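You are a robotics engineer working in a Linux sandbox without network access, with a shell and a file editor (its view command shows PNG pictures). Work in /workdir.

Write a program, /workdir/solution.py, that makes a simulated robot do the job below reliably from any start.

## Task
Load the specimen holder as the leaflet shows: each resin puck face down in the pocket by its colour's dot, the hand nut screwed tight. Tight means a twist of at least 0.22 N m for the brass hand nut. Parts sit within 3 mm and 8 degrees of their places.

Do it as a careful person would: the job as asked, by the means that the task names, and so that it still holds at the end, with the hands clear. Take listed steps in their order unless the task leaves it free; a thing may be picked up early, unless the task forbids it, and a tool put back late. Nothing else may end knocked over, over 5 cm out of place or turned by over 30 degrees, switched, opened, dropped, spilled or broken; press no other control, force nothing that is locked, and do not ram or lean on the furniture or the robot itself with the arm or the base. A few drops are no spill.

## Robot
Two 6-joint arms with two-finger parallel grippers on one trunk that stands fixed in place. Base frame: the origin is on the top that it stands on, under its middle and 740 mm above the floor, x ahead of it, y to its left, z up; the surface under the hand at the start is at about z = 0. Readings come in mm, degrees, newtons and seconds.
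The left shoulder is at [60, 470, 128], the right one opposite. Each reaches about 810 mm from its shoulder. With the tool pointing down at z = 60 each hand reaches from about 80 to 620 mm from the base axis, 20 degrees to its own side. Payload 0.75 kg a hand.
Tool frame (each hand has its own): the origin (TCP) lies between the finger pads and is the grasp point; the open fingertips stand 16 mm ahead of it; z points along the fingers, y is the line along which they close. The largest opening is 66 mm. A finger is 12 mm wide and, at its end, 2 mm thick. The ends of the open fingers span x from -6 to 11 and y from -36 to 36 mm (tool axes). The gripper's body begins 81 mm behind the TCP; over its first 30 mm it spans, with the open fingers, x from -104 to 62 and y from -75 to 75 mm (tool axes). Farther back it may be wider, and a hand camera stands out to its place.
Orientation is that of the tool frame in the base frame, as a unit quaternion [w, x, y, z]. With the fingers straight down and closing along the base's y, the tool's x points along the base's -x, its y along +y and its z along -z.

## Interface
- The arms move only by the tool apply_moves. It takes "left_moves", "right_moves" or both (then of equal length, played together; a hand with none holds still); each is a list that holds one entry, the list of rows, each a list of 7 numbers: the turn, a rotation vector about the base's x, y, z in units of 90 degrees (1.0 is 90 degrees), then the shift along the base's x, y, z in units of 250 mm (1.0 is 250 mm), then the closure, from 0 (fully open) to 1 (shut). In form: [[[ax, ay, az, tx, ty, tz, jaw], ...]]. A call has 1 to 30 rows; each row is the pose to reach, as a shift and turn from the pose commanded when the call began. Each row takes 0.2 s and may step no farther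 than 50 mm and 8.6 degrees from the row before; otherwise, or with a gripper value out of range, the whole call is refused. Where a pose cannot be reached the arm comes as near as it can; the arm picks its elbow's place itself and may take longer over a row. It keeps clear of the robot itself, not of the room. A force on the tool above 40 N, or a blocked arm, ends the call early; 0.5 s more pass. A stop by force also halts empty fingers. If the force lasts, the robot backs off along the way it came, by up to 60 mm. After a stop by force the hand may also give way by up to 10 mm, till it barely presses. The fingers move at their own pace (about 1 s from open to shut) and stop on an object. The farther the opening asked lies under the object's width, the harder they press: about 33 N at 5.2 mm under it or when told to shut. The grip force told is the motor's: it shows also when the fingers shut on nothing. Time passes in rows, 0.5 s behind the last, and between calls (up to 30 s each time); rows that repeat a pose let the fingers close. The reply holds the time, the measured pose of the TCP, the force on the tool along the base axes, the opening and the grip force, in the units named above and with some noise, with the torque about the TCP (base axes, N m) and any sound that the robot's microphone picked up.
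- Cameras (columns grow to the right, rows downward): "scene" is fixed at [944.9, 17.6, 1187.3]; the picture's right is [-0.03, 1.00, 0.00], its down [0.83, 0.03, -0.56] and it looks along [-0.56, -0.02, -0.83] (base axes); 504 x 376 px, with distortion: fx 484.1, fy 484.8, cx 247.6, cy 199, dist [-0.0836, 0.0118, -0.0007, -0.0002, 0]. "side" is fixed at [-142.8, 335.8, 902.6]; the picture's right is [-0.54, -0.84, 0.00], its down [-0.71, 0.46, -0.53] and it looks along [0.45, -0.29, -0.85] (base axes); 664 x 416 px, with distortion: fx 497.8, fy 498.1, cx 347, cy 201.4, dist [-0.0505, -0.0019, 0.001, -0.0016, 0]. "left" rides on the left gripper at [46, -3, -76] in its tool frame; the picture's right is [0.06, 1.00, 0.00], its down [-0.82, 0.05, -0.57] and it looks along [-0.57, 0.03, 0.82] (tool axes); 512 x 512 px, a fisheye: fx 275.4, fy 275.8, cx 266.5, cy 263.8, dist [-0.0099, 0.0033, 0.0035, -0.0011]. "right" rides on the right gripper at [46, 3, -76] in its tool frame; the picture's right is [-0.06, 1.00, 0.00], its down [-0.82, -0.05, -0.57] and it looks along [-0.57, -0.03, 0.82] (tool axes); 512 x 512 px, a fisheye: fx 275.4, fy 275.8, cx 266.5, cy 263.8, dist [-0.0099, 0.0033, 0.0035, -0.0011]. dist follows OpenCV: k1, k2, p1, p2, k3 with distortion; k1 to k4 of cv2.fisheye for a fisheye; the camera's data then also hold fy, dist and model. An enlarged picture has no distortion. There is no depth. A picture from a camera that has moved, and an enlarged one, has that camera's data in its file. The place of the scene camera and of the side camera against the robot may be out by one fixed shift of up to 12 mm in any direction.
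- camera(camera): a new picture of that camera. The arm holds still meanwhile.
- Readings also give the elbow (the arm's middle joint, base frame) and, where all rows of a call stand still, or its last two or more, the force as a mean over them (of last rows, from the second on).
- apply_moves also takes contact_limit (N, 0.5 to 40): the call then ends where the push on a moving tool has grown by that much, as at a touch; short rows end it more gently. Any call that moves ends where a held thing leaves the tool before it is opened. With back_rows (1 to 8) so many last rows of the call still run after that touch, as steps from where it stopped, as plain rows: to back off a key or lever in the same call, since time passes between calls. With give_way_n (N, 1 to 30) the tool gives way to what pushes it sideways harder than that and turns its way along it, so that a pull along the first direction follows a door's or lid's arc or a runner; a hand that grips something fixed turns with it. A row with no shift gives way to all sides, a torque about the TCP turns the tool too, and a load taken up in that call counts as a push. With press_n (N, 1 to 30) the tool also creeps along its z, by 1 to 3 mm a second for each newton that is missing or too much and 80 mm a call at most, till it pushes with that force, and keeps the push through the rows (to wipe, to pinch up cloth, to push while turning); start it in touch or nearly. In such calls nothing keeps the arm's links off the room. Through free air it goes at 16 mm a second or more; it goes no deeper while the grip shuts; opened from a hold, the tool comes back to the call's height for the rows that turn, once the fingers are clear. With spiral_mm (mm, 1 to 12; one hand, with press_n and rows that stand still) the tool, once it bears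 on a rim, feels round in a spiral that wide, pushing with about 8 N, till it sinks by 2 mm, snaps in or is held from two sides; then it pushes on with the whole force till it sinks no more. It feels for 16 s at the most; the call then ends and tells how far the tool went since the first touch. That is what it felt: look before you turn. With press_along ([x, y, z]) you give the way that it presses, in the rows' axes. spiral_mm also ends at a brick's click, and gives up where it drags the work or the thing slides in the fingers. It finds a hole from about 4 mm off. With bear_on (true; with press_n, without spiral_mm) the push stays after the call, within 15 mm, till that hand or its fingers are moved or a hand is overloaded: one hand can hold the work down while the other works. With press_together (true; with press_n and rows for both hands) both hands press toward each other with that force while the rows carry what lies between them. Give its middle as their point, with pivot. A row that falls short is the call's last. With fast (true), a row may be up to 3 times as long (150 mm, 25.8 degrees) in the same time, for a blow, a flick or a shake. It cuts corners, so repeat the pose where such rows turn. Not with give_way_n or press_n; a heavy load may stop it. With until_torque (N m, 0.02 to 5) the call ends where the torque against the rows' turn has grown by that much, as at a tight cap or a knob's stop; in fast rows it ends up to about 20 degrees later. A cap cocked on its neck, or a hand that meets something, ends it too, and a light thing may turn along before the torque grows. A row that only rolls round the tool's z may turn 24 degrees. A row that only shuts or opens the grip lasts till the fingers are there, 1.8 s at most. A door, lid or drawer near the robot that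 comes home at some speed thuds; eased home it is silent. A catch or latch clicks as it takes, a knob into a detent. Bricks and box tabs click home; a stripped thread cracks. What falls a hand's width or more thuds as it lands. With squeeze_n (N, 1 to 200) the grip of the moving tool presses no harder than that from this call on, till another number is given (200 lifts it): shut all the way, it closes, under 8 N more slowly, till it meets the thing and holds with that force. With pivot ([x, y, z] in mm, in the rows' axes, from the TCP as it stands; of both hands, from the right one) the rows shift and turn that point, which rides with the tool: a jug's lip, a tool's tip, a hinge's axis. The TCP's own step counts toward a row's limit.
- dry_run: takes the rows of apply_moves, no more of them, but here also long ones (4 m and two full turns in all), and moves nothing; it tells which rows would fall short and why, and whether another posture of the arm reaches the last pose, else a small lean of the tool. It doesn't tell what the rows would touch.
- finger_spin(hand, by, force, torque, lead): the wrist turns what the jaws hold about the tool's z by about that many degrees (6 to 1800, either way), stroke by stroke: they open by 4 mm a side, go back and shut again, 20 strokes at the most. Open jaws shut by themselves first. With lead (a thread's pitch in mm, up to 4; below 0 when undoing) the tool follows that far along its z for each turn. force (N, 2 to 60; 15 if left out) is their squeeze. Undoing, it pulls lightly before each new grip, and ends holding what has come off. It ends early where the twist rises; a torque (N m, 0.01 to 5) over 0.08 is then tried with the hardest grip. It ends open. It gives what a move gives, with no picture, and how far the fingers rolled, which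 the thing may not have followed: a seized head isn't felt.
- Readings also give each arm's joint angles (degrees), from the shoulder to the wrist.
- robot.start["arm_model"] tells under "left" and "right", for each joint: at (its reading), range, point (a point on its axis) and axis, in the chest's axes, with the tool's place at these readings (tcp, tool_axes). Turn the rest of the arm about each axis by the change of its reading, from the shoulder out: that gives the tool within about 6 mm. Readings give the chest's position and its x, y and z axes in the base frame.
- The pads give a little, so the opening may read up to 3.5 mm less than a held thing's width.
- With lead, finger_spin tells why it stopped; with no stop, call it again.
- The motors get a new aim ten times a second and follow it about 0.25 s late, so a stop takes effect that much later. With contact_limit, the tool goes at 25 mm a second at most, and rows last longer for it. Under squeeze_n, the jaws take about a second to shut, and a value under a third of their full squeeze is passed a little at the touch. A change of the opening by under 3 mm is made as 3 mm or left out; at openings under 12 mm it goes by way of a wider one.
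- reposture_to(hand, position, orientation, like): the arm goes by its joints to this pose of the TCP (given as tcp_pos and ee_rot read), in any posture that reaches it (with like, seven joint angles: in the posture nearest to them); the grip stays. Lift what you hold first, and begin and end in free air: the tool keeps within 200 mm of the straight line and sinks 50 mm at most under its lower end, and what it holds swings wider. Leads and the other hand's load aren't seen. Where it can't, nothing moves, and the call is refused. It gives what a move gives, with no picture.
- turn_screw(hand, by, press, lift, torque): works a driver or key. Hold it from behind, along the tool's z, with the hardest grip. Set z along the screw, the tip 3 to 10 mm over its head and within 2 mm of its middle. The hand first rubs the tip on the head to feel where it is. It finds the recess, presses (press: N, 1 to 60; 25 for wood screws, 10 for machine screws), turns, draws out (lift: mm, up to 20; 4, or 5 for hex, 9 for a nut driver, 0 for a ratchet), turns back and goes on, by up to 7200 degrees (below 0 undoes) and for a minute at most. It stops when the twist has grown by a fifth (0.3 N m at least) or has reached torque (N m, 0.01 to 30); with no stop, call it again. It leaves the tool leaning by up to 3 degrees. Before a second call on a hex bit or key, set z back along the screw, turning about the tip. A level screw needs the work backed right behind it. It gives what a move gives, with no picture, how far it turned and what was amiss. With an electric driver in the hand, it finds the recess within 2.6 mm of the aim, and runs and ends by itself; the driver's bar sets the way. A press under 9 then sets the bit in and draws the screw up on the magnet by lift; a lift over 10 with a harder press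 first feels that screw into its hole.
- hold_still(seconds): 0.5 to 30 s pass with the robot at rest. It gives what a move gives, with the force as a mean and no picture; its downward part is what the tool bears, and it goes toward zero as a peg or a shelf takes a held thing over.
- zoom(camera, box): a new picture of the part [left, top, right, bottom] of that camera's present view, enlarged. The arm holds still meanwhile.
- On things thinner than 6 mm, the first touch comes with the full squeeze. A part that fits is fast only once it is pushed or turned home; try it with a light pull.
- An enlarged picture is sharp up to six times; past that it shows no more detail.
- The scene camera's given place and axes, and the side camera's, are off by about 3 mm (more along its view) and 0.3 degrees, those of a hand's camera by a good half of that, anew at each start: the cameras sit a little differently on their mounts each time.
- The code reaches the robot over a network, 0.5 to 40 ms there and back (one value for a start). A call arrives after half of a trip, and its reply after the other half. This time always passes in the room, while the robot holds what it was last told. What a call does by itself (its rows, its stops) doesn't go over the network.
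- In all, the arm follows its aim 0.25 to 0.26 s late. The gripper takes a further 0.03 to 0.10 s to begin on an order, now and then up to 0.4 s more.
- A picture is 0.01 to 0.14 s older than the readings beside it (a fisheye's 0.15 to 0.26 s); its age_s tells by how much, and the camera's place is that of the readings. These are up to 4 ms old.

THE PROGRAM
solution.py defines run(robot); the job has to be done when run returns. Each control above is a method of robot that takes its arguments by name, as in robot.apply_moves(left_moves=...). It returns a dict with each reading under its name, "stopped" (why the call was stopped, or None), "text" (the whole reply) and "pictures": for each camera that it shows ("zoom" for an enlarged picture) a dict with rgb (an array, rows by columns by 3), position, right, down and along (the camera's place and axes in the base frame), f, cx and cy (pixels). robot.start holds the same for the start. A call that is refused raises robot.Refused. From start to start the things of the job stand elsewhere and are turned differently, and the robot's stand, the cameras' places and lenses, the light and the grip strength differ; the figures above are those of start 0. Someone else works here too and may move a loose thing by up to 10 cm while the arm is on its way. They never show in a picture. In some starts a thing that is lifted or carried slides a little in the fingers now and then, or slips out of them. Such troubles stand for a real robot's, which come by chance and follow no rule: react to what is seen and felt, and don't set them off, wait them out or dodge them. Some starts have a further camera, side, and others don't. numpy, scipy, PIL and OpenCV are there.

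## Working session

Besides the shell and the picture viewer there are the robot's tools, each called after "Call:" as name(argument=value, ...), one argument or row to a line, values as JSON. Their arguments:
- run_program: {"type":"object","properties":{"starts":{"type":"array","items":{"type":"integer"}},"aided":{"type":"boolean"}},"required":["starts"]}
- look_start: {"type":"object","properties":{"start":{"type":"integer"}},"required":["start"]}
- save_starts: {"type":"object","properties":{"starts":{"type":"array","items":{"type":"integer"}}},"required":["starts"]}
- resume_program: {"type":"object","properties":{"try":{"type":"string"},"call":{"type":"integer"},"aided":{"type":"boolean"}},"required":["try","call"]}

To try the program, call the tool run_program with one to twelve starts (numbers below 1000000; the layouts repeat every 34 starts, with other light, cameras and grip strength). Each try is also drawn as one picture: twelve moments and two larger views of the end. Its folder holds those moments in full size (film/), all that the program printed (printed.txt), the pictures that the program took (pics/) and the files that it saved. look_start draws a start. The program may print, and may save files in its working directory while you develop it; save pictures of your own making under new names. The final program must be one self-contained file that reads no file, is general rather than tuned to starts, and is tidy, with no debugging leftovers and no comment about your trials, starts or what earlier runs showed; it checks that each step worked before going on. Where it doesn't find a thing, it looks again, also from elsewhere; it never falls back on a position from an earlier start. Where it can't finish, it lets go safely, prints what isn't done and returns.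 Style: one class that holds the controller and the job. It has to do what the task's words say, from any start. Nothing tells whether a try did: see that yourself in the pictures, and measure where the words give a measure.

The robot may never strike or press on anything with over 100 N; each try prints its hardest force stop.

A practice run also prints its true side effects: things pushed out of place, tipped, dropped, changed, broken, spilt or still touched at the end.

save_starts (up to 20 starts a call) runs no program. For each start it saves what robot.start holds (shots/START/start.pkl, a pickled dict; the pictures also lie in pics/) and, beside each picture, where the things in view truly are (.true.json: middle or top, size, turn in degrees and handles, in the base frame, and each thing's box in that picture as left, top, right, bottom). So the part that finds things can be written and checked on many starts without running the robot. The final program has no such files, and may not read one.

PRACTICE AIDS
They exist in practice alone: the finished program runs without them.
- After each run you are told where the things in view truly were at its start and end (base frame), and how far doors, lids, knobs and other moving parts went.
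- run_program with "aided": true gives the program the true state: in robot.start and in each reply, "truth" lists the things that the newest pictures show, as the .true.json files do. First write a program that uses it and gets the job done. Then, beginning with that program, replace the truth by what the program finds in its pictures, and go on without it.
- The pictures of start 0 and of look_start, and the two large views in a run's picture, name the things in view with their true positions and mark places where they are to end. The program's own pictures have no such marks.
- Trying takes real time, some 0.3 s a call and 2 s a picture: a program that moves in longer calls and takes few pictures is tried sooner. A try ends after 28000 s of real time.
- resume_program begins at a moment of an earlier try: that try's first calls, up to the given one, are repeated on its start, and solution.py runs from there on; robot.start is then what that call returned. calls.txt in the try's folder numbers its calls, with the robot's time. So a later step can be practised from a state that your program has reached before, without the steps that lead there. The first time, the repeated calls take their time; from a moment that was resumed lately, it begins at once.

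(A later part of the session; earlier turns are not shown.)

```bash
cd /workdir; cat src/e_gind.py src/f_motion.py
```

```text
    # -------------------------------------------------------------- finding things

    def resolve_turn(self, name, views):
        """Of the turns in which a large part looks nearly alike, take the one that fits best."""
        thing = self.things[name]

        def agreement(pose):
            seen = [self.measure(name, thing.form, pose, view, 1.5) for view in self.facing(views, pose[:3, 3])]
            return sum((e.trust * (abs(e.offsets) < 1.8 * e.noise) - 0.5).sum() for e in seen if e)

        thing.pose = max(thing.pose @ turn("z", np.arange(0, 360, thing.form.period)), key=agreement)

    def facing(self, views, point):
        """The views that show a point from above."""
        return [view for view in views if self.plan_view(view, point[None], 0.45)[1][0]]

    def set_white(self, views):
        """Take the table's tone as each camera's white."""
        grid = level_grid(*BENCH, 0, 12)
        for hand, arm in self.arms.items():
            plans = [self.plan_view(view, grid) for view in views if view.hand == hand]
            tones = np.vstack([tone[shown] for tone, shown in plans])
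            arm.white = arm.white + np.median(tones[tones[:, 0] >= np.median(tones[:, 0])], axis=0)

    def mean_over(self, views, points, value, steep=0.55):
        """A function of the points' tones, averaged over the views that show them."""
        total = count = 0
        for view in views:
            tone, shown = self.plan_view(view, points, steep)
            total, count = total + value(tone) * shown, count + shown
        return np.float32(total / (count + 0.05))

    def find_boards(self, views):
        form = SHAPES["board"]
        for hand, side in SIDE.items():
            area = np.sort([[220, 100 * side], [440, 380 * side]], axis=0)
            own = [view for view in views if view.hand == hand]
            guess, = self.match_level(form, own, area, 0, np.arange(0, 180, 4))
            found = self.fit(None, form, guess, own, [5, 5, 0.01, 0.01, 0.01, 3], (5, 3, 2, 1.5))
            self.add(hand + " board", "board", found.pose)

    def find_leaflet(self, views):
        """The leaflet stands where its print comes out sharpest when all views are laid on it."""
        cell, best = 4, (0, None)
        grid = level_grid((15, -440), (135, 440), 0, cell)
        window = ramp(abs(np.arange(-220, 221, cell)), 220, 180)
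        for x in range(450, 551, 10):
            for yaw in (-4, 0, 4):
                plane = shift(x) @ turn("z", yaw) @ turn("y", -60)
                mosaic = self.mean_over(views, carry(plane, grid), lambda tone: tone[..., 0], -1)
                sharp = np.convolve((np.diff(mosaic, axis=1) ** 2).sum(1), window, "same")
                if sharp.max() > best[0]:
                    best = sharp.max(), plane @ shift(y=grid[np.argmax(sharp), 0, 1])
        self.add("leaflet", "leaflet", best[1])

    def read_dots(self, views):
        """Each puck's pocket, by the dots on the disc."""
        dots = carry(self.things["disc"].pose, np.column_stack([DOTS, np.full(len(DOTS), DISC_TOP)]))
        patches = dots[:, None] + rim(1.5, 0)[::8]
        suits = [self.mean_over(views, patches, lambda tone: likeness(tone, colour)).mean(1) for colour in COLOURS]
        return dict(zip(PUCKS, linear_sum_assignment(np.array(suits), maximize=True)[1]))

    def room(self, points, but):
        """How far the points are from all known things but the named ones; below zero is inside."""
        flat = points.reshape(-1, 3)
        room = np.full(len(flat), 50.0)
        for name, thing in self.things.items():
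            if name not in but:
                near = norm(flat - thing.pose[:3, 3], axis=1) < thing.form.reach + 50
                room[near] = np.minimum(room[near], distance(thing.form, carry(inv(thing.pose), flat[near])))
        return room.reshape(points.shape[:-1])

    def tint(self, name, points, views):
        """How much the views show a small part's colour at the points."""
        return self.mean_over(views, points, lambda tone: likeness(tone, colour_of(name)), 0.45)

    def seeds(self, name, views, area):
        """Places in the area where the views agree on a blob of a part's colour, likeliest first."""
        cell = 3
        grid = np.array([level_grid(area[0] - 30, area[1] + 30, z, cell) for z in (6, 16, 26, 36, 48, 60, 72)])
        blobs = np.array([blob_map(level, form_of(name).solids[0].radius / cell) for level in self.tint(name, grid, views)])
        blobs[((grid[..., :2] < area[0]) | (grid[..., :2] > area[1])).any(-1)] = 0
        likely = blobs > 0.03
        blobs[likely] *= self.room(grid[likely], [name]) > 4
        best, level = blobs.max(0), blobs.argmax(0)
        best *= best == cv2.dilate(best, np.ones((5, 5), np.uint8))
        return [grid[level[at]][at] for at in peaks_of(best, 6, 14 / cell) if best[at] > max(0.03, 0.4 * best.max())]

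    def postures(self, name, seed, views):
        """Poses of a small part near the seed that fill its colour's blob, a few for each slant."""
        form, cell, half = form_of(name), 2.0, 20
        cube = np.stack(np.meshgrid(*[np.arange(-half, half + 1)] * 3, indexing="ij"), -1)
        filled = self.tint(name, seed + cell * cube, views).ravel()
        strides = np.array([(2 * half + 1) ** 2, 2 * half + 1, 1])
        moves = cube[half - 4:half + 5, half - 4:half + 5, half - 5:half + 6].reshape(-1, 3)
        inside, outside = lining(form, -2), lining(form, 3)
        poses = []
        for slant, span, count in POSTURES[kind_of(name)]:
            turns = turn("z", np.arange(0, span, 15)) @ turn("y", slant) @ shift(*-form.middle)
            cells = [(np.rint(carry(turns, points) / cell).astype(int) + half) @ strides for points in (inside, outside)]
            score = np.subtract(*[filled[index[..., None] + moves @ strides].mean(1) for index in cells])
            score[carry(turns, form.cloud)[..., 2].min(1)[:, None] + seed[2] + cell * moves[:, 2] < -2] = -1
            for part in np.array_split(np.arange(len(turns)), count):
                which, move = np.unravel_index(np.argmax(score[part]), score[part].shape)
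                poses.append(shift(*seed + cell * moves[move]) @ turns[part[which]])
        return poses

    def guesses(self, name, views, area):
        """Sets of poses that a small part may have: where it was or goes, on a blob of its colour, under a ring."""
        form = form_of(name)
        if name in self.things:
            yield [self.things[name].pose]
        if self.turns[name]:
            for goal in self.goals(name):
                if ((area[0] < goal[:2, 3]) & (goal[:2, 3] < area[1])).all():
                    yield shift(z=THREAD * np.array([0, 0.5, 1])) @ goal
        for seed in self.seeds(name, views, area):
            if facing := self.facing(views, seed):
                yield self.postures(name, seed, facing)
        for foot in (0, BOARD_TOP) if name not in PINS else ():
            for pose in self.match_level(form, views, area, foot, [0], count=12, apart=15):
                if self.merit(name, Record(pose=pose, quality=1.0, share=2.0), views) > 0.3:
                    yield [pose]

    def tones_on(self, name, pose, points, views):
        """Tones of points on a part's surface in each view, and which of them show there."""
        tones, shown = map(np.array, zip(*[self.plan_view(view, carry(pose, points), -1) for view in views]))
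        for row, view in zip(shown, views):
            eye = self.eye(view)[:3, 3]
            row &= ~behind(form_of(name).solids, points, carry(inv(pose), [eye])[0], -0.7)
            row &= ~self.hidden(carry(pose, points), eye, (name, view.hand, "trunk"))
        return tones, shown

    def face_evidence(self, name, pose, views):
        """Above zero where a puck's lower end shows the metal spot, or its upper end shows none."""
        evidence = 0.0
        for z, sense in ((0, 1), (PUCK_HEIGHT, -1)):
            points = np.vstack([rim(3, z)[::4], rim(11, z)[::4]])
            for view, tones, shown in zip(views, *self.tones_on(name, pose, points, views)):
                facing = -sense * unit(carry(inv(pose), [self.eye(view)[:3, 3]])[0] - [0, 0, z])[2]
                spot, ring = (tone[ok] for tone, ok in zip(np.split(tones, 2), np.split(shown, 2)))
                if facing > 0.25 and min(len(spot), len(ring)) > 4:
                    contrast = norm(np.median(spot, axis=0) - np.median(ring, axis=0))
                    evidence += sense * facing ** 2 * (2 * ramp(contrast, 0.04, 0.14) - 1)
        return evidence

    def merit(self, name, found, views):
        """How well a fitted small part agrees with the edges and colours seen and with the other things."""
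        def buried(points):
            return np.mean(np.minimum(self.room(points, [name]), points[:, 2]) < -1)

        core = carry(found.pose, lining(form_of(name), -3))
        overlap = buried(core)
        if name == "nut":
            overlap += 0.3 * buried(carry(found.pose, rim(12, 0.7)))
        if name in PINS:
            tones, shown = self.tones_on(name, found.pose, rim(3.9, 3.5)[::3], views)
            overlap += 0.3 * likeness(tones[shown], "brass").sum() / (shown.sum() + 3)
        tint = self.tint(name, core, views).mean()
        return found.quality * ramp(tint, 0.08, 0.42) * ramp(found.share, 0.4, 1.4) - overlap

    def cover(self, name, pose, views):
        """How much of its colour a small part's silhouette covers, less what else it covers."""
        form, total = form_of(name), 0.0
        coloured = form.solids[:1] if name in PINS else form.solids
        for view in views:
            eye = carry(inv(pose), [self.eye(view)[:3, 3]])[0]
            points = form.middle + level_grid((-27, -27), (28, 28), 0, 1.2).reshape(-1, 3) @ across(eye - form.middle)
            points = carry(pose, points[behind(coloured, 2 * points - eye, eye, 0)])
            tone, shown = self.plan_view(view, points, -1)
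            shown &= ~self.hidden(points, self.eye(view)[:3, 3], (name, view.hand, "trunk"))
            total += (likeness(tone[shown], colour_of(name)) - 0.35).sum()
        return total / len(views) / (35 * form.solids[0].radius)

    def examine(self, name, poses, views):
        """The best fit of a small part that starts from one of the poses, with its merit."""
        form = form_of(name)
        views = self.facing(views, carry(poses[0], [form.middle])[0])
        if len(views) < 2:
            return Record(merit=0.0)
        fits = [Record(pose=pose) for pose in poses]
        if name not in PUCKS:
            fits += [Record(pose=flipped(form, pose)) for pose in poses]
        for keep, spread, reaches in ((4, 4, (4, 3, 2)), (1, 2, (2.5, 2, 1.5, 1, 0.8))):
            fits = [self.fit(name, form, fit.pose, views, spread * np.array([1, 1, 1, 5, 5, 0.01]), reaches, 0.6)
                    for fit in fits]
            for fit in fits:
                fit.merit = self.merit(name, fit, views)
            fits = sorted(fits, key=lambda fit: -fit.merit - 1.5 * self.cover(name, fit.pose, views))[:keep]
        if name in PUCKS and self.face_evidence(name, fits[0].pose, views) < 0:
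            fits[0].pose = flipped(form, fits[0].pose)
        return fits[0]

    def find_small(self, name, views, area):
        """The best fit of a small part within the area, with its merit."""
        best = Record(merit=0.0)
        for poses in self.guesses(name, views, area):
            best = max(best, self.examine(name, poses, views), key=lambda fit: fit.merit)
            if best.merit > 0.72:
                break
        return best

    def find_large(self, name, views, area):
        """Find a large part that has been moved or dropped; tells whether it was seen."""
        thing = self.things[name]
        if name in self.seated:
            feet, yaws, spread = [thing.pose[2, 3]], np.arange(-28, 29, 4), [4, 4, 1, 0.3, 0.3, 3]
        else:
            feet, yaws, spread = range(0, 55, 9), np.arange(0, 60, 5), [6, 6, 6, 6, 6, 3]
        best = max((self.fit(name, thing.form, guess, views, spread, (8, 6, 5, 4, 3, 2, 1.5, 1)) for foot in feet
                    for guess in self.match_level(thing.form, views, area, foot, yaw_of(thing.pose) + yaws, count=2)),
                   key=lambda fit: fit.quality * min(fit.share, 0.5))
        if best.quality > 0.55:
            self.shift_thing(name, best.pose)
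            if name not in self.seated:
                self.resolve_turn(name, views)
        return best.quality > 0.55

    # -------------------------------------------------------------- moving

    def call(self, control, **arguments):
        try:
            reply = getattr(self.robot, control)(**arguments)
        except self.robot.Refused as refusal:
            raise Setback(f"{control} was refused: {refusal}") from None
        if "left_tcp_pos" in reply:
            self.reading = reply
            for hand, arm in self.arms.items():
                self.things[hand].pose = self.tool(hand)
                if arm.held:
                    self.things[arm.held].pose = self.things[hand].pose @ arm.grip
        return reply

    def resync(self, hand):
        """Command the pose that the hand has, so that its command is known."""
        joints = self.joints(hand)
        command = forward(hand, joints - friction_lag(joints).mean(0))
        x, y, z, w = Rotation.from_matrix(command[:3, :3]).as_quat().tolist()
        self.call("reposture_to", hand=hand, position=command[:3, 3].tolist(), orientation=[w, x, y, z],
                  like=list(self.reading[hand + "_joint angles"]))
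        self.arms[hand].command = command

    def rows(self, hand, poses):
        arm = self.arms[hand]
        turns = Rotation.from_matrix(poses[:, :3, :3] @ arm.command[:3, :3].T).as_rotvec(degrees=True)
        shifts = poses[:, :3, 3] - arm.command[:3, 3]
        return {hand + "_moves": [np.column_stack([turns / 90, shifts / 250,
                                                   np.full(len(poses), arm.closure)]).tolist()]}

    def send(self, hand, commands, **limits):
        """Play joint commands. A move that is stopped or falls short raises Setback."""
        arm = self.arms[hand]
        commands = np.vstack([inverse(hand, arm.command), commands])
        for _ in range(6):
            poses = forward(hand, commands)
            steps = to_twist(inv(poses[:-1]) @ poses[1:])
            long = np.flatnonzero((norm(steps[:, :3], axis=1) > 48) | (norm(steps[:, 3:], axis=1) > 8.3))
            if not len(long):
                break
            commands = np.insert(commands, long + 1, (commands[long] + commands[long + 1]) / 2, axis=0)
        for batch in np.array_split(poses[1:], (len(poses) + 28) // 30):
            reply = self.call("apply_moves", **self.rows(hand, batch), **limits)
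            arm.command = batch[-1]
            trouble = reply["stopped"] or next((key for key in reply if "out of reach" in key), None)
            if trouble:
                arm.command = self.read_pose(hand)
                self.resync(hand)
                raise Setback(f"the {hand} hand stopped: {trouble}")

    def follow(self, hand, path):
        """Lead the joints along a path, commanding ahead of each by what its friction holds back."""
        before = np.vstack([self.joints(hand)] * 2 + [path])[:-2]
        sense = np.clip((path - before) / 0.03, -1, 1)
        rising, falling = np.moveaxis(friction_lag(path), 1, 0)
        commands = path - rising * (1 + sense) / 2 - falling * (1 - sense) / 2
        self.send(hand, np.vstack([commands, commands[-1]]))

    def crowding(self, hand, tools, opening, but=(), wish=3.0):
        """For each tool pose, a cost that grows where the hand and its load have less room than wished."""
        arm = self.arms[hand]
        points = hand_points(round(opening))
        need = 1 + 0.06 * (FINGER[0, 0] - points[:, 2])
        if arm.held and wish > 10:
            load = carry(arm.grip, self.things[arm.held].form.cloud[::6])
            points, need = np.vstack([points, load]), np.r_[need, np.ones(len(load))]
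        points = carry(tools, points)
        slack = np.minimum(self.room(points, (hand, arm.held, *but)), points[..., 2]) - need
        return (0.06 * (2 + need) * ramp(slack / (wish + 1.5 * need), 1, 0) ** 2).sum(-1) + 1000 * (slack.min(-1) < 0)

    def travel(self, hand, target):
        """Swing the arm to a tool pose, in an arc that is high enough to clear everything."""
        start, end = self.joints(hand), self.joints_for(hand, target)

        def arc(hop, count):
            share = shares(count)[:, None]
            return start + (end - start) * eased(share) - np.sin(np.pi * share) * [0, hop, 0, 0, 0, 0]

        opening, length = self.reading[hand + "_opening"], ramp(abs(end - start).max(), 0, 15)
        hop = min((1, 4, 8, 14, 22), key=lambda hop: hop / 4 + length * self.crowding(
            hand, self.true_pose(hand, arc(hop, 20)), opening, wish=35).sum())
        poses = forward(hand, np.vstack([start, arc(hop, 20)]))
        steps = to_twist(inv(poses[:-1]) @ poses[1:])
        pace = np.maximum(norm(steps[:, :3], axis=1) / 40, norm(steps[:, 3:], axis=1) / 8).max()
        self.follow(hand, arc(hop, int(20 * pace) + 3))

    def rise(self, hand, height):
        """Go straight up by the height, or as far as the arm reaches."""
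        path = self.joints_for(hand, shift(z=height * eased(shares(int(height / 9) + 2))) @ self.tool(hand))
        within = path[:, 2] > 24
        if within.any():
            self.follow(hand, path[within])

    def miss(self, hand, target):
        """The twist, in the base's axes, that takes the fingertips to where the target pose has them."""
        tips = shift(z=FINGER[0, 0] + 6 * bool(self.arms[hand].held))
        now, target = self.tool(hand) @ tips, target @ tips
        turning = Rotation.from_matrix(target[:3, :3] @ now[:3, :3].T).as_rotvec(degrees=True)
        return np.r_[target[:3, 3] - now[:3, 3], turning]

    def nudge(self, hand, twist):
        """Move the command by a twist about the fingertips, in the base's axes."""
        now = self.tool(hand)
        tips = carry(now, [[0, 0, FINGER[0, 0]]])[0]
        step = self.joints_for(hand, twisted(np.eye(4), twist, tips) @ now) - self.joints(hand)
        count = int(norm(twist[:3]) / 6) + 1
        self.send(hand, inverse(hand, self.arms[hand].command) + step * shares(count)[:, None])

    def lower(self, hand, target, entry=0.0, guided=False):
        """Go straight down to the target, lining up before coming within the entry height of it.

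        A guided tool is left to its guide below that height. The hand never backs up on the way,
        which keeps its joints on one side of their friction. Gives the height at which the tool
        ended, which is above zero where something held it up.
        """
        miss = self.miss(hand, target)
        if -miss[2] > entry + 24:
            heights = -miss[2] + (miss[2] + entry + 18) * shares(int(-miss[2] - entry) // 8 + 1)
            self.follow(hand, self.joints_for(hand, shift(z=heights) @ target))
            miss = self.miss(hand, target)
        touched = np.inf
        for _ in range(70):
            height = -miss[2]
            push = self.reading[hand + "_force"][2] * (height < entry + 12)
            if push > CONTACT and (touched - height < 0.6 or push > 2 * CONTACT):
                self.nudge(hand, np.array([0, 0, 6, 0, 0, 0]))
                return height
            if height < 1:
                break
            inside = height < entry - 1.5
            drop = min(0.6 * height + 0.4, 5 if inside else 3 if norm(miss[:2]) < 0.9 or height > entry + 9 else 1)
            drop, touched = (1.5, height) if push > CONTACT else (drop, np.inf)
            gain = 0.0 if guided and inside else 0.5
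            self.nudge(hand, np.r_[gain * deadened(miss[:2], 0.35), -drop, 0.3 * deadened(miss[3:], 0.6)])
            miss = self.miss(hand, target)
        return -miss[2]

    def roll(self, hand, angle, pace, **limits):
        """Turn only the last joint, to the angle at so many degrees a row; tells what stopped it."""
        arm = self.arms[hand]
        by = angle - inverse(hand, arm.command)[5]
        rows = np.outer(by * shares(int(abs(by) / pace) + 1), np.r_[arm.command[:3, 2] / 90, 0, 0, 0, 0])
        rows[:, 6] = arm.closure
        stopped = self.call("apply_moves", **{hand + "_moves": [rows.tolist()]}, **limits)["stopped"]
        arm.command = self.read_pose(hand) if stopped else arm.command @ turn("z", by)
        return stopped

    def set_fingers(self, hand, opening):
        """Open the fingers to so many mm, or with 0 shut them; gives the opening reached."""
        arm = self.arms[hand]
        closure = float(np.clip(1 - opening / FULL_OPENING, 0, 1))
        if closure != arm.closure:
            arm.closure = closure
            self.send(hand, [inverse(hand, arm.command)] * 3)
        return self.reading[hand + "_opening"]

    def park(self, hand):
        if norm(self.miss(hand, REST[hand])[:3]) > 40:
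            self.travel(hand, REST[hand])

    # -------------------------------------------------------------- looking

    def picture(self, hand, centre=(0, 0, 0), radius=np.inf):
        """A picture of a ball in the room by the hand's camera, enlarged unless the ball is large."""
        lens, size = self.arms[hand].lens, self.arms[hand].size
        seen = carry(inv(self.tool(hand) @ self.camera_seat(hand)), [centre])[0]
        half = max(lens.focal[0] * np.arctan(radius / norm(seen)), size / 12)
        if half > 0.36 * size:
            return self.make_view(hand, self.call("camera", camera=hand)["pictures"][hand])
        middle = np.clip(to_pixels(lens, seen), half, size - half)
        box = [int(value) for value in np.r_[middle - half, middle + half]]
        return self.make_view(hand, self.call("zoom", camera=hand, box=box)["pictures"]["zoom"])

    def look(self, hand, centre, radius, count=2, aim=CLOSE):
        """Yield pictures of a ball in the room from directions that differ."""
        if not self.arms[hand].held:
            self.set_fingers(hand, FULL_OPENING)
        leans = np.array([turn("y", -ahead) @ turn("x", aside) for ahead in (-12, 0, 12, 27) for aside in (-25, 0, 25)])
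        tools = (shift(*centre) @ AROUND[:, None] @ leans @ DOWN @ shift(*-aim)).reshape(-1, 4, 4)
        rays = unit((tools @ self.arms[hand].mount)[:, :3, 3] - centre)
        joints = self.joints_for(hand, tools)
        cost = strain(hand, joints) + ((rays[:, 2] - 0.74) / 0.08) ** 2 + (lean_of(tools) / 25) ** 2
        likely = cost < 25
        cost[likely] += self.crowding(hand, tools[likely], FULL_OPENING, wish=30)
        for _ in range(count):
            best = np.argmin(cost + abs(joints - self.joints(hand)).max(1) / 40)
            if cost[best] > 500 or not likely[best]:
                break
            self.travel(hand, tools[best])
            yield self.picture(hand, centre, radius)
            cost += 25 * ramp(rays @ rays[best], 0.55, 1)

    def scan(self):
        """Wide pictures of the bench by both hands, each time from somewhat other places."""
        swing = 30 * np.sin(2 * self.scans)
        self.scans += 1
        views = []
        for hand, side in SIDE.items():
            self.park(OTHER[hand])
            self.set_fingers(hand, FULL_OPENING)
            for x, y, z, yaw, ahead, aside in SURVEY:
                tool = (shift(x - abs(swing), side * (y + swing), z + abs(swing)) @ turn("z", side * (yaw + swing))
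                        @ turn("y", -ahead) @ turn("x", side * aside) @ DOWN)
                if np.isfinite(strain(hand, self.joints_for(hand, tool))):
                    self.travel(hand, tool)
                    views.append(self.picture(hand))
            self.park(hand)
        return views
```

```bash
cd /workdir; cat src/g_plan.py
```

```text
    # -------------------------------------------------------------- planning

    def goals(self, name):
        """The poses in which a part counts as loaded."""
        kind, disc = kind_of(name), self.things["disc"].pose
        if kind == "disc":
            return (self.things["base"].pose @ shift(z=BASE_TOP))[None]
        if kind == "puck":
            return (disc @ shift(*POCKETS[self.pockets[name]]))[None]
        if kind == "plate":
            return disc @ shift(z=PUCK_HEIGHT) @ turn("z", np.array([0, 120, 240]))
        if kind == "nut":
            return (disc @ shift(z=PUCK_HEIGHT + PLATE_HEIGHT))[None]
        holes = disc @ shift(*PIN_HOLES.T, DISC_TOP - SPIGOT)
        others = [self.things[pin].pose[:3, 3] for pin in PINS if pin in self.seated and pin != name]
        return np.array([hole for hole in holes if all(norm(hole[:3, 3] - other) > 20 for other in others)])

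    def turned_goals(self, name):
        goals = self.goals(name)
        return goals if name in LARGE else (goals[:, None] @ AROUND).reshape(-1, 4, 4)

    def grips(self, name, final):
        """Tool poses in a part's frame, each with its cost and the width between the fingers, cheapest first.

        The fingers close across the part's axis. To get a small part out of a tight place they may
        also close on its ends. A tool that leans back shows the camera too little of a part's tilt.
        """
        way, length = HANDLING[kind_of(name)], form_of(name).cloud[:, 2].max()
        limit = way.lean if final or name in LARGE else 180
        leans = [lean for lean in range(-limit, limit + 1, 5) if lean % 10 == 0 or name in SMALL]
        seats = [(0.3 * rank + final * ((lean / 20) ** 2 + 4 * (name in SMALL) * ramp(lean, -3, -15)), way.width,
                  about @ shift(z=height) @ turn("y", -lean))
                 for (rank, height), lean, about in product(enumerate(way.heights), leans,
                                                            AROUND if name in LARGE else AROUND[:1])]
        if name in SMALL and not final:
            seats += [(5, length, shift(z=length / 2) @ turn("x", side) @ turn("y", 90)) for side in (90, -90)]
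        grips = [Record(cost=cost + 0.4 * (depth - 10), width=width, pose=reaching(seat, depth))
                 for (cost, width, seat), depth in product(seats, way.depths)]
        return sorted(grips, key=lambda grip: grip.cost)

    def stance(self, hand, width, tools, hover, but=(), extra=0.0, bound=200.0):
        """The cheapest of the tool poses that the arm can come down to, with the opening for it."""
        cost = extra + (lean_of(tools) / 35) ** 2
        index = np.flatnonzero((lean_of(tools) < 62) & (cost < bound))
        if not len(index):
            return None
        low, high = self.joints_for(hand, shift(z=np.array([[0], [hover]])) @ tools[index])
        cost = cost[index] + np.maximum(strain(hand, low), strain(hand, high))
        cost[abs(low - high).max(1) > 40] = np.inf
        order = np.argsort(cost)[:min(24, (cost < bound).sum())]
        if not len(order):
            return None
        openings = width + 2 * GAPS
        costs = cost[order] + [self.crowding(hand, tools[index[order]], opening, but) for opening in openings]
        gap, best = np.unravel_index(np.argmin(costs), costs.shape)
        if costs[gap, best] >= bound:
            return None
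        chosen = index[order[best]]
        return Record(index=chosen, tool=tools[chosen], opening=openings[gap], cost=costs[gap, best])

    def hover_over(self, name):
        """How far above its goal a part hangs clear of the whole holder."""
        foot = self.goals(name)[0][2, 3] - self.things["base"].pose[2, 3]
        return max(STUD_TOP + 18 - foot, HANDLING[kind_of(name)].entry + 26)

    def best_move(self, name, final, places, hover, extra=0.0):
        """The cheapest way for one hand to take a part to one of the places."""
        pose = self.things[name].pose
        if name not in LARGE:
            pose = spun_like(pose, turn("z", bearing(pose[:3, 2])) @ turn("y", tilt_of(pose)))
        picks = pose[None] if name in LARGE else pose @ AROUND
        best, bound = None, 200.0
        for grip, hand in product(self.grips(name, final), HANDS):
            if grip.cost >= bound:
                break
            pick = self.stance(hand, grip.width, picks @ grip.pose, HOVER, bound=bound - grip.cost)
            place = pick and self.stance(hand, grip.width, places @ grip.pose, hover, [name], extra,
                                         bound - grip.cost - pick.cost)
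            if place:
                bound = grip.cost + pick.cost + place.cost
                best = Record(hand=hand, grip=grip, pick=pick, place=place, final=final, cost=bound)
        return best

    def spots(self, name):
        """A few free places on the table or a board, each with its cost."""
        thing = self.things[name]
        grid = np.vstack([level_grid((160, -460), (460, 461), z, 20).reshape(-1, 3) for z in (0, BOARD_TOP)])
        radius = thing.form.solids[0].radius
        free = self.room(grid + [0, 0, 45], [name, *HANDS]) > 44.5
        free &= self.room(grid[:, None] + rim(radius + 25, 25)[::4], [name, *HANDS]).min(1) > 24.5
        free &= (grid[:, 2] == 0) | (self.room(grid[:, None] + rim(radius + 12, -3)[::4], [name]).max(1) < 0)
        grid = grid[free]
        reach = np.array([norm(grid[:, :2] - SHOULDER[hand][:2], axis=1) for hand in HANDS])
        onward = np.array([norm(self.goals(name)[0][:2, 3] - SHOULDER[hand][:2]) for hand in HANDS])
        cost = (abs(reach - 380) / 100 + 8 * ramp(reach, 480, 560) + 10 * ramp(onward, 550, 640)[:, None]).min(0)
        cost += norm(grid - thing.pose[:3, 3], axis=1) / 200 + 4 * ramp(grid[:, 0], 240, 160)
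        found = []
        for index in np.argsort(cost):
            if len(found) < 6 and all(norm(grid[index] - spot) > 85 for spot, _ in found):
                found.append((grid[index], cost[index]))
        return found

    def onward(self, name, pose):
        """The cost of what is left to do with a part that rests so; one that lies has to be taken from its top."""
        way, slant = HANDLING[kind_of(name)], tilt_of(pose)
        if abs(slant - 90) > 45:
            return slant * (0.1 if slant < 45 else 0.8)
        seats = turn("z", np.array([0, 0, 180, 180])) @ shift(z=way.heights[0]) @ turn("y", np.array([55, -55] * 2))
        tools = pose @ reaching(seats, way.depths[-1])
        stances = [self.stance(hand, way.width, tools, HOVER, [name, *HANDS]) for hand in HANDS]
        return 60 + min([50] + [stance.cost for stance in stances if stance])

    def rests(self, name):
        """Poses to set a part down in, or back, and their costs."""
        lies = np.concatenate([AROUND @ resting(form_of(name), slant) for slant in HANDLING[kind_of(name)].slants])
        rests = [(pose, cost + self.onward(name, pose)) for spot, cost in self.spots(name) for pose in shift(*spot) @ lies]
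        if hand := self.holder_of(name):
            rests += [(pose, 160.0 * (name in SMALL)) for pose in self.arms[hand].source @ AROUND]
        if not rests:
            raise Setback("there is no free place to set it down")
        return map(np.array, zip(*rests))

    def plan(self, name):
        """Take a part straight to its goal if one hand can, else set it down better.

        A nut on its edge is always laid flat first, where it shows plainly which side is up.
        """
        on_edge = name == "nut" and tilt_of(self.things[name].pose) > 70
        move = not on_edge and self.best_move(name, True, self.turned_goals(name), self.hover_over(name))
        if not move:
            places, costs = self.rests(name)
            move = self.best_move(name, False, places, HOVER, costs)
        if not move:
            raise Setback("neither hand can get at it")
        return move
```

```bash
cd /workdir; cat src/h_job.py
```

```text
    # -------------------------------------------------------------- keeping track of things

    def survey(self):
        """Look over the bench with both hands, calibrate the arms and find all the things."""
        for hand in HANDS:
            self.resync(hand)
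        for _ in range(3):
            views = self.scan()
            if self.find_holder_parts(views):
                self.set_white(views)
                self.pockets = self.read_dots(views)
                self.find_loose_things(views)
                return
            for name in LARGE:
                self.things.pop(name, None)
        raise Setback("the levelling plate, the disc and the pressure plate are not all to be seen")

    def find_holder_parts(self, views):
        """Find the large parts and calibrate the arms by them; tells whether that went well."""
        sightings = []
        for view in views:
            new = [found for name in LARGE if (found := self.sight(name, view, True))]
            if new:
                sightings += new
                self.calibrate(sightings)
        if any(name not in self.things for name in LARGE):
            return False
        for name in LARGE:
            self.resolve_turn(name, views)
        sightings = [found for view, name in product(views, LARGE) if (found := self.sight(name, view, False))]
        counts = Counter(key for found in sightings for key in (found.name, found.view.hand))
        if min(counts[name] for name in LARGE) < 2 or min(counts[hand] for hand in HANDS) < 5:
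            return False
        self.calibrate(sightings)
        return True

    def find_loose_things(self, views):
        """Bring the places of the boards, the leaflet and the small parts not yet loaded up to date."""
        self.find_boards(views)
        self.find_leaflet(views)
        for name in SMALL:
            if name in self.things and name not in self.seated:
                if self.examine(name, [self.things[name].pose], views).merit < 0.55:
                    del self.things[name]
        for area, name in product((BENCH, SURROUNDINGS), SMALL):
            if name not in self.things and (found := self.find_small(name, views, area)).merit > 0.35:
                self.add(name, kind_of(name), found.pose)

    def review(self):
        """Look over the bench anew, as things may have been moved or dropped."""
        views = self.scan()
        for name in LARGE:
            if (name == self.anchor() or name not in self.seated) and not self.track(name, views):
                self.find_large(name, views, BENCH)
        self.find_loose_things(views)

    def middle(self, name):
        thing = self.things[name]
        return carry(thing.pose, [thing.form.middle])[0]

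    def nearer_hand(self, point):
        return min(HANDS, key=lambda hand: norm(point - SHOULDER[hand]))

    def shift_thing(self, name, pose):
        """Give a thing a new pose; what is loaded moves with the holder."""
        change = pose @ inv(self.things[name].pose)
        for other in self.seated if name in self.seated else [name]:
            self.things[other].pose = change @ self.things[other].pose

    def anchor(self):
        """The uppermost large part of the holder."""
        return [name for name in self.seated if name in LARGE][-1]

    def track(self, name, views):
        """Refit a large part; tells whether the views show it about where it was."""
        thing = self.things[name]
        if name in self.seated:
            pose, spread = levelled(thing.pose, thing.pose[2, 3]), [3, 3, 1, 0.3, 0.3, 2]
        else:
            pose, spread = thing.pose, [3, 3, 2, 1.5, 1.5, 2]
        starts = shift(*np.vstack([np.zeros(3), 3 * np.eye(3), -3 * np.eye(3)]).T) @ pose
        found = best_of((self.fit(name, thing.form, start, views, spread, (5, 4, 3, 2, 1.5, 1)) for start in starts), 0.7)
        if found.quality > 0.55:
            self.shift_thing(name, found.pose)
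        return found.quality > 0.55

    def look_over(self, name):
        """Two pictures of the whole of a large part."""
        hand = self.nearer_hand(self.middle(name))
        self.park(OTHER[hand])
        views = list(self.look(hand, self.middle(name), 110, aim=WIDER))
        if not self.track(name, views):
            raise Setback(f"the {name} is no longer where it was")
        return views

    def locate(self, name):
        """Look closely at a part to find just how it lies; gives the pictures."""
        if name not in self.things:
            raise Setback("it is not to be seen")
        if name in LARGE:
            return self.look_over(name)
        thing, centre = self.things[name], self.middle(name)
        hand = self.nearer_hand(centre)
        self.park(OTHER[hand])
        views = []
        for view in self.look(hand, centre, 50, 4):
            views.append(view)
            if len(views) >= (2 if tilt_of(thing.pose) < 10 else 3):
                found = self.find_small(name, views, centre[:2] + np.array([[-25], [25]]))
                if found.merit > (0.5 if len(views) == 4 else 0.65):
                    thing.pose = found.pose
                    return views
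        raise Setback("it is no longer where it was")

    def refit(self, name, pose, views, spread, lean):
        """Fit a part that is within about the spread and the lean of the pose."""
        spin = lean if name in LARGE else 0.01
        return self.fit(name, form_of(name), pose, views, [spread] * 3 + [lean, lean, spin], (4, 3, 2, 1.5, 1, 0.8), 0.3)

    # -------------------------------------------------------------- taking and putting

    def holder_of(self, name):
        return next((hand for hand, arm in self.arms.items() if arm.held == name), None)

    def has_grip(self, hand):
        return -5 < self.reading[hand + "_opening"] - self.arms[hand].width < 2

    def shut_on(self, hand, width):
        self.arms[hand].width = width
        self.set_fingers(hand, 0)
        if not self.has_grip(hand):
            raise Setback("the fingers did not close on it as they should")

    def pick(self, name, move):
        hand, arm, thing = move.hand, self.arms[move.hand], self.things[name]
        self.park(OTHER[hand])
        self.set_fingers(hand, FULL_OPENING)
        self.travel(hand, shift(z=HOVER) @ move.pick.tool)
        view = self.picture(hand, self.middle(name), thing.form.solids[0].radius + 25)
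        found = self.refit(name, thing.pose, [view], 1.0, 0.5)
        moved = found.pose[:3, 3] - thing.pose[:3, 3]
        if found.quality < 0.5 or norm(moved) > 6:
            raise Setback("it is no longer where it was")
        thing.pose = found.pose
        self.set_fingers(hand, move.pick.opening)
        if self.lower(hand, shift(*moved) @ move.pick.tool, entry=15) > 3.5:
            raise Setback("the fingers did not get down beside it")
        self.shut_on(hand, move.grip.width)
        if name in SMALL:
            thing.pose = spun_like(thing.pose, self.tool(hand) @ inv(move.grip.pose))
        arm.held, arm.source, arm.grip = name, thing.pose, inv(self.tool(hand)) @ thing.pose
        arm.grip[1, 3] -= (arm.grip @ move.grip.pose)[1, 3]
        on_stud = norm(thing.pose[:2, 3] - self.things["base"].pose[:2, 3]) < 10
        self.rise(hand, STUD_TOP + 20 - thing.pose[2, 3] if on_stud else HOVER)
        if not self.has_grip(hand):
            raise Setback("it slipped out of the fingers")

    def let_go(self, hand, opening):
        self.arms[hand].held = None
        self.set_fingers(hand, opening)
        self.rise(hand, HOVER)

    def set_down(self, hand):
        """Put what a hand holds on a free place, as upright as the grip allows."""
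        arm = self.arms[hand]
        self.park(OTHER[hand])
        places, costs = self.rests(arm.held)
        stance = self.stance(hand, arm.width, places @ inv(arm.grip), HOVER, [arm.held], costs)
        if not stance:
            raise Setback("the hand cannot set it down")
        self.travel(hand, shift(z=HOVER) @ stance.tool)
        self.lower(hand, shift(z=-2) @ stance.tool, entry=18, guided=True)
        self.let_go(hand, stance.opening)

    def fit_held(self, hand, views):
        """Fit the part in a hand, which may have slid down or swung in the fingers, though that is less likely."""
        arm, name, tips = self.arms[hand], self.arms[hand].held, np.array([0, 0, FINGER[0, 0] - 4])

        def fit_from(swung, sunk):
            start = shift(z=-sunk) @ twisted(self.tool(hand), np.array([0, 0, 0, 0, swung, 0]), tips) @ arm.grip
            if name in SMALL:
                found = self.refit(name, start, views, 2.0, 3.0)
            else:
                found = self.fit(name, form_of(name), start, views, [6, 6, 6, 6, 6, 4],
                                 (10, 8, 6, 5, 4, 3, 2, 1.5, 1, 0.8), 1.5)
            found.quality -= 0.007 * abs(swung) + 0.005 * sunk
            return found

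        return best_of(starmap(fit_from, product((0, -10, 10, -20, 20), (0, 4, 8))), 0.65)

    def gauge(self, hand, name):
        """Measure the part in the hand and the holder in the same pictures; false if the holder has moved.

        A large part blinds the camera of its own hand, so the other hand watches it.
        """
        arm, anchor = self.arms[hand], self.anchor()
        watcher = OTHER[hand] if name in LARGE else hand
        if name in LARGE:
            views = list(self.look(watcher, (self.middle(name) + self.middle(anchor)) / 2, 135, aim=AFAR))
        else:
            views = [self.picture(hand, self.middle(name) - [0, 0, 10], 65)]
        if not self.has_grip(hand):
            raise Setback("it slipped out of the fingers")
        found = self.fit_held(hand, views)
        if found.quality < 0.42:
            raise Setback("it does not sit in the fingers as it should")
        arm.grip, self.things[name].pose = inv(self.tool(hand)) @ found.pose, found.pose
        for view, drift in zip(views, found.drifts):
            view.drift = drift
        if self.track(anchor, views):
            return True
        centre = self.middle(anchor)
        views = list(self.look(watcher, centre, np.inf, aim=AFAR))
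        if not (views and self.find_large(anchor, views, centre[:2] + np.array([[-130], [130]]))):
            raise Setback("the holder is not to be seen")
        return False

    def line_up(self, hand, name):
        """Bring the held part over its goal; gives the stance that puts it in."""
        arm, hover = self.arms[hand], self.hover_over(name)
        for _ in range(4):
            self.park(OTHER[hand])
            stance = self.stance(hand, arm.width, self.turned_goals(name) @ inv(arm.grip), hover)
            if not stance:
                break
            self.travel(hand, shift(z=hover) @ stance.tool)
            if self.gauge(hand, name):
                stance.tool = self.turned_goals(name)[stance.index] @ inv(arm.grip)
                miss = self.miss(hand, stance.tool)
                if norm(miss[:2]) < 10 and norm(miss[3:]) < 7:
                    return stance
        raise Setback("the hand cannot bring it over its place")

    def insert(self, hand, name):
        arm, entry = self.arms[hand], HANDLING[kind_of(name)].entry
        stance = self.line_up(hand, name)
        for _ in range(3):
            if name not in LARGE:
                self.lower(hand, shift(z=entry + 12) @ self.turned_goals(name)[stance.index] @ inv(arm.grip))
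                if not self.gauge(hand, name):
                    break
            height = self.lower(hand, self.turned_goals(name)[stance.index] @ inv(arm.grip), entry, guided=True)
            if height < 3 + THREAD * (name == "nut"):
                return self.let_go(hand, stance.opening)
            self.rise(hand, entry + 24 - height)
            if name in LARGE and not self.gauge(hand, name):
                break
        raise Setback("it does not go in")

    # -------------------------------------------------------------- the nut

    def tighten(self, hand):
        """Turn on in small steps till the twist is full or the fingers slip; gives the greatest twist."""
        arm, peak = self.arms[hand], 0.0
        for _ in range(14):
            self.roll(hand, inverse(hand, arm.command)[5] + 3, 1)
            twist = self.reading[hand + "_wrist_torque"][2]
            peak = max(peak, twist)
            if peak > FULL_TWIST or peak > max(TIGHT, twist + 0.06):
                break
        self.roll(hand, inverse(hand, arm.command)[5] - 1.5, 1)
        return peak

    def screw_down(self):
        """Run the nut down the stud, stroke by stroke, till it is tight; gives the hand that did it.

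        Fingers that slip short of the full twist take two more grips.
        """
        nut, seat, width = self.things["nut"], self.goals("nut")[0], HANDLING["nut"].width
        hand, peaks = self.nearer_hand(seat[:3, 3]), [0.0]
        self.park(OTHER[hand])
        self.set_fingers(hand, width + 15)
        target = levelled(seat, nut.pose[2, 3]) @ SCREW_GRIP
        target = target @ turn("z", -STROKE - self.joints_for(hand, target)[5])
        self.travel(hand, shift(z=28) @ target)
        self.lower(hand, target, entry=15)
        for _ in range(int((THREAD + 7) / PITCH * 180 / STROKE)):
            self.shut_on(hand, width)
            if self.roll(hand, STROKE, 9.5, until_torque=STROKE_STOP):
                peaks.append(self.tighten(hand))
            else:
                target[:2, 3] = (target[:2, 3] + self.tool(hand)[:2, 3]) / 2
            if max(peaks) > FULL_TWIST or sum(peak > TIGHT for peak in peaks) == 3:
                break
            nut.pose[2, 3] = max(nut.pose[2, 3] - PITCH * STROKE / 180, seat[2, 3])
            target[2, 3] = nut.pose[2, 3] + SCREW_GRIP[2, 3]
            self.set_fingers(hand, width + 15)
            self.roll(hand, -STROKE, 23)
            for _ in range(3):
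                miss = self.miss(hand, target)
                if norm(miss[:2]) < 1.5 and abs(miss[2]) < 3:
                    break
                self.nudge(hand, 0.5 * miss)
        self.set_fingers(hand, FULL_OPENING)
        self.resync(hand)
        self.rise(hand, HOVER)
        if max(peaks) < TIGHT:
            raise Setback("it does not get tight")
        return hand

    # -------------------------------------------------------------- the job

    def height_in_place(self, name, views, height=0.0):
        """How far above its goal the views show a part; infinite unless it stands straight over it."""
        top = shift(z=form_of(name).cloud[:, 2].max())

        def offsets(pose):
            return to_twist(inv(self.goals(name) @ top) @ pose @ top) * [1, 1, 1, 1, 1, name in LARGE]

        nearest = np.argmin(norm(offsets(self.things[name].pose)[:, [0, 1, 5]], axis=1))
        if norm(offsets(self.things[name].pose)[nearest, :2]) > 10:
            return np.inf
        self.track(self.anchor(), views)
        found = self.refit(name, shift(z=height) @ self.goals(name)[nearest], views, 2.0, 3.0)
        off = offsets(found.pose)[nearest]
        if (found.quality < 0.55 or norm(off[:2]) > 2.8 or norm(off[3:]) > 5
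                or name in PUCKS and self.face_evidence(name, found.pose, views) < 0):
            return np.inf
        self.things[name].pose = shift(z=off[2] * (abs(off[2]) > 2.5)) @ self.goals(name)[nearest]
        return off[2]

    def confirm(self, name, views):
        """Count a part as loaded if the views show it in its place; the nut is screwed down first.

        Tells whether the part needs no more carrying.
        """
        if name == "nut":
            height = np.clip(self.things[name].pose[2, 3] - self.goals(name)[0][2, 3], 0, THREAD)
            if self.height_in_place(name, views, height) > THREAD + 4:
                return False
            views = [self.picture(self.screw_down(), self.goals(name)[0][:3, 3], 90)]
        if abs(self.height_in_place(name, views)) < 2.5:
            self.seated.append(name)
        return name in self.seated or name == "nut"

    def inspect(self):
        """Check all pucks and pins before they are covered; what is amiss counts as loose again."""
        views = self.look_over("disc")
        for name in PUCKS + PINS:
            self.seated.remove(name)
            self.confirm(name, views)
        return all(name in self.seated for name in PUCKS + PINS)

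    def work_on(self, name):
        """Take a part one step on: into its place, or into a posture from which it can go there."""
        hand = self.holder_of(name)
        if not hand:
            if name == "plate" and not self.turns[name] and not self.inspect():
                return
            if self.confirm(name, self.locate(name)):
                return
            move = self.plan(name)
            hand = move.hand
            self.pick(name, move)
            if not move.final:
                return self.set_down(hand)
        self.insert(hand, name)
        self.park(OTHER[hand])
        self.set_fingers(hand, FULL_OPENING)
        self.confirm(name, [self.picture(hand, self.middle(name), 130 if name in LARGE else 70)])

    def withdraw(self):
        """Get both hands up from among the things; fingers that hold nothing open first."""
        for hand, arm in self.arms.items():
            if arm.held and not self.has_grip(hand):
                arm.held = None
            if not arm.held and arm.closure == 1:
                self.set_fingers(hand, self.reading[hand + "_opening"] + 10)
            lowest = carry(self.tool(hand), hand_points(FULL_OPENING))[:, 2].min()
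            if arm.held:
                lowest = min(lowest, carry(self.things[arm.held].pose, form_of(arm.held).cloud)[:, 2].min())
            if lowest < STUD_TOP + 10:
                self.rise(hand, STUD_TOP + 20 - lowest)

    def recover(self, name, again):
        """After a setback: try once more with the same grip, else put the part down and look anew."""
        self.withdraw()
        if self.holder_of(name) and again:
            self.set_down(self.holder_of(name))
        if not self.holder_of(name):
            self.review()

    def next_part(self):
        """What is in a hand, else of the first unfinished step the part least tried and most awry."""
        for stage in STAGES:
            if loose := [name for name in stage if name not in self.seated]:
                return min(loose, key=lambda name: (not self.holder_of(name), self.turns[name] // 2,
                                                    -tilt_of(self.things[name].pose) if name in self.things else 1))

    def load(self):
        self.survey()
        while (name := self.next_part()) and self.turns[name] < TURNS_AT_A_PART:
            again = bool(self.holder_of(name))
            try:
                self.work_on(name)
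            except (Setback, ValueError) as setback:
                print(f"{name}: {setback}")
                with suppress(Setback, ValueError):
                    self.recover(name, again)
            self.turns[name] += 1

    def finish(self):
        """Put down what is still held, clear the hands and tell what is not done."""
        for hand, arm in self.arms.items():
            with suppress(Setback):
                self.withdraw()
                if arm.held:
                    self.set_down(hand)
                self.park(hand)
        missing = [name for stage in STAGES for name in stage if name not in self.seated]
        print("Not done: " + ", ".join(missing) if missing else "The holder is loaded and the nut is tight.")


def run(robot):
    loader = Loader(robot)
    try:
        loader.load()
    except Setback as setback:
        print(f"Stopped: {setback}")
    finally:
        loader.finish()
```

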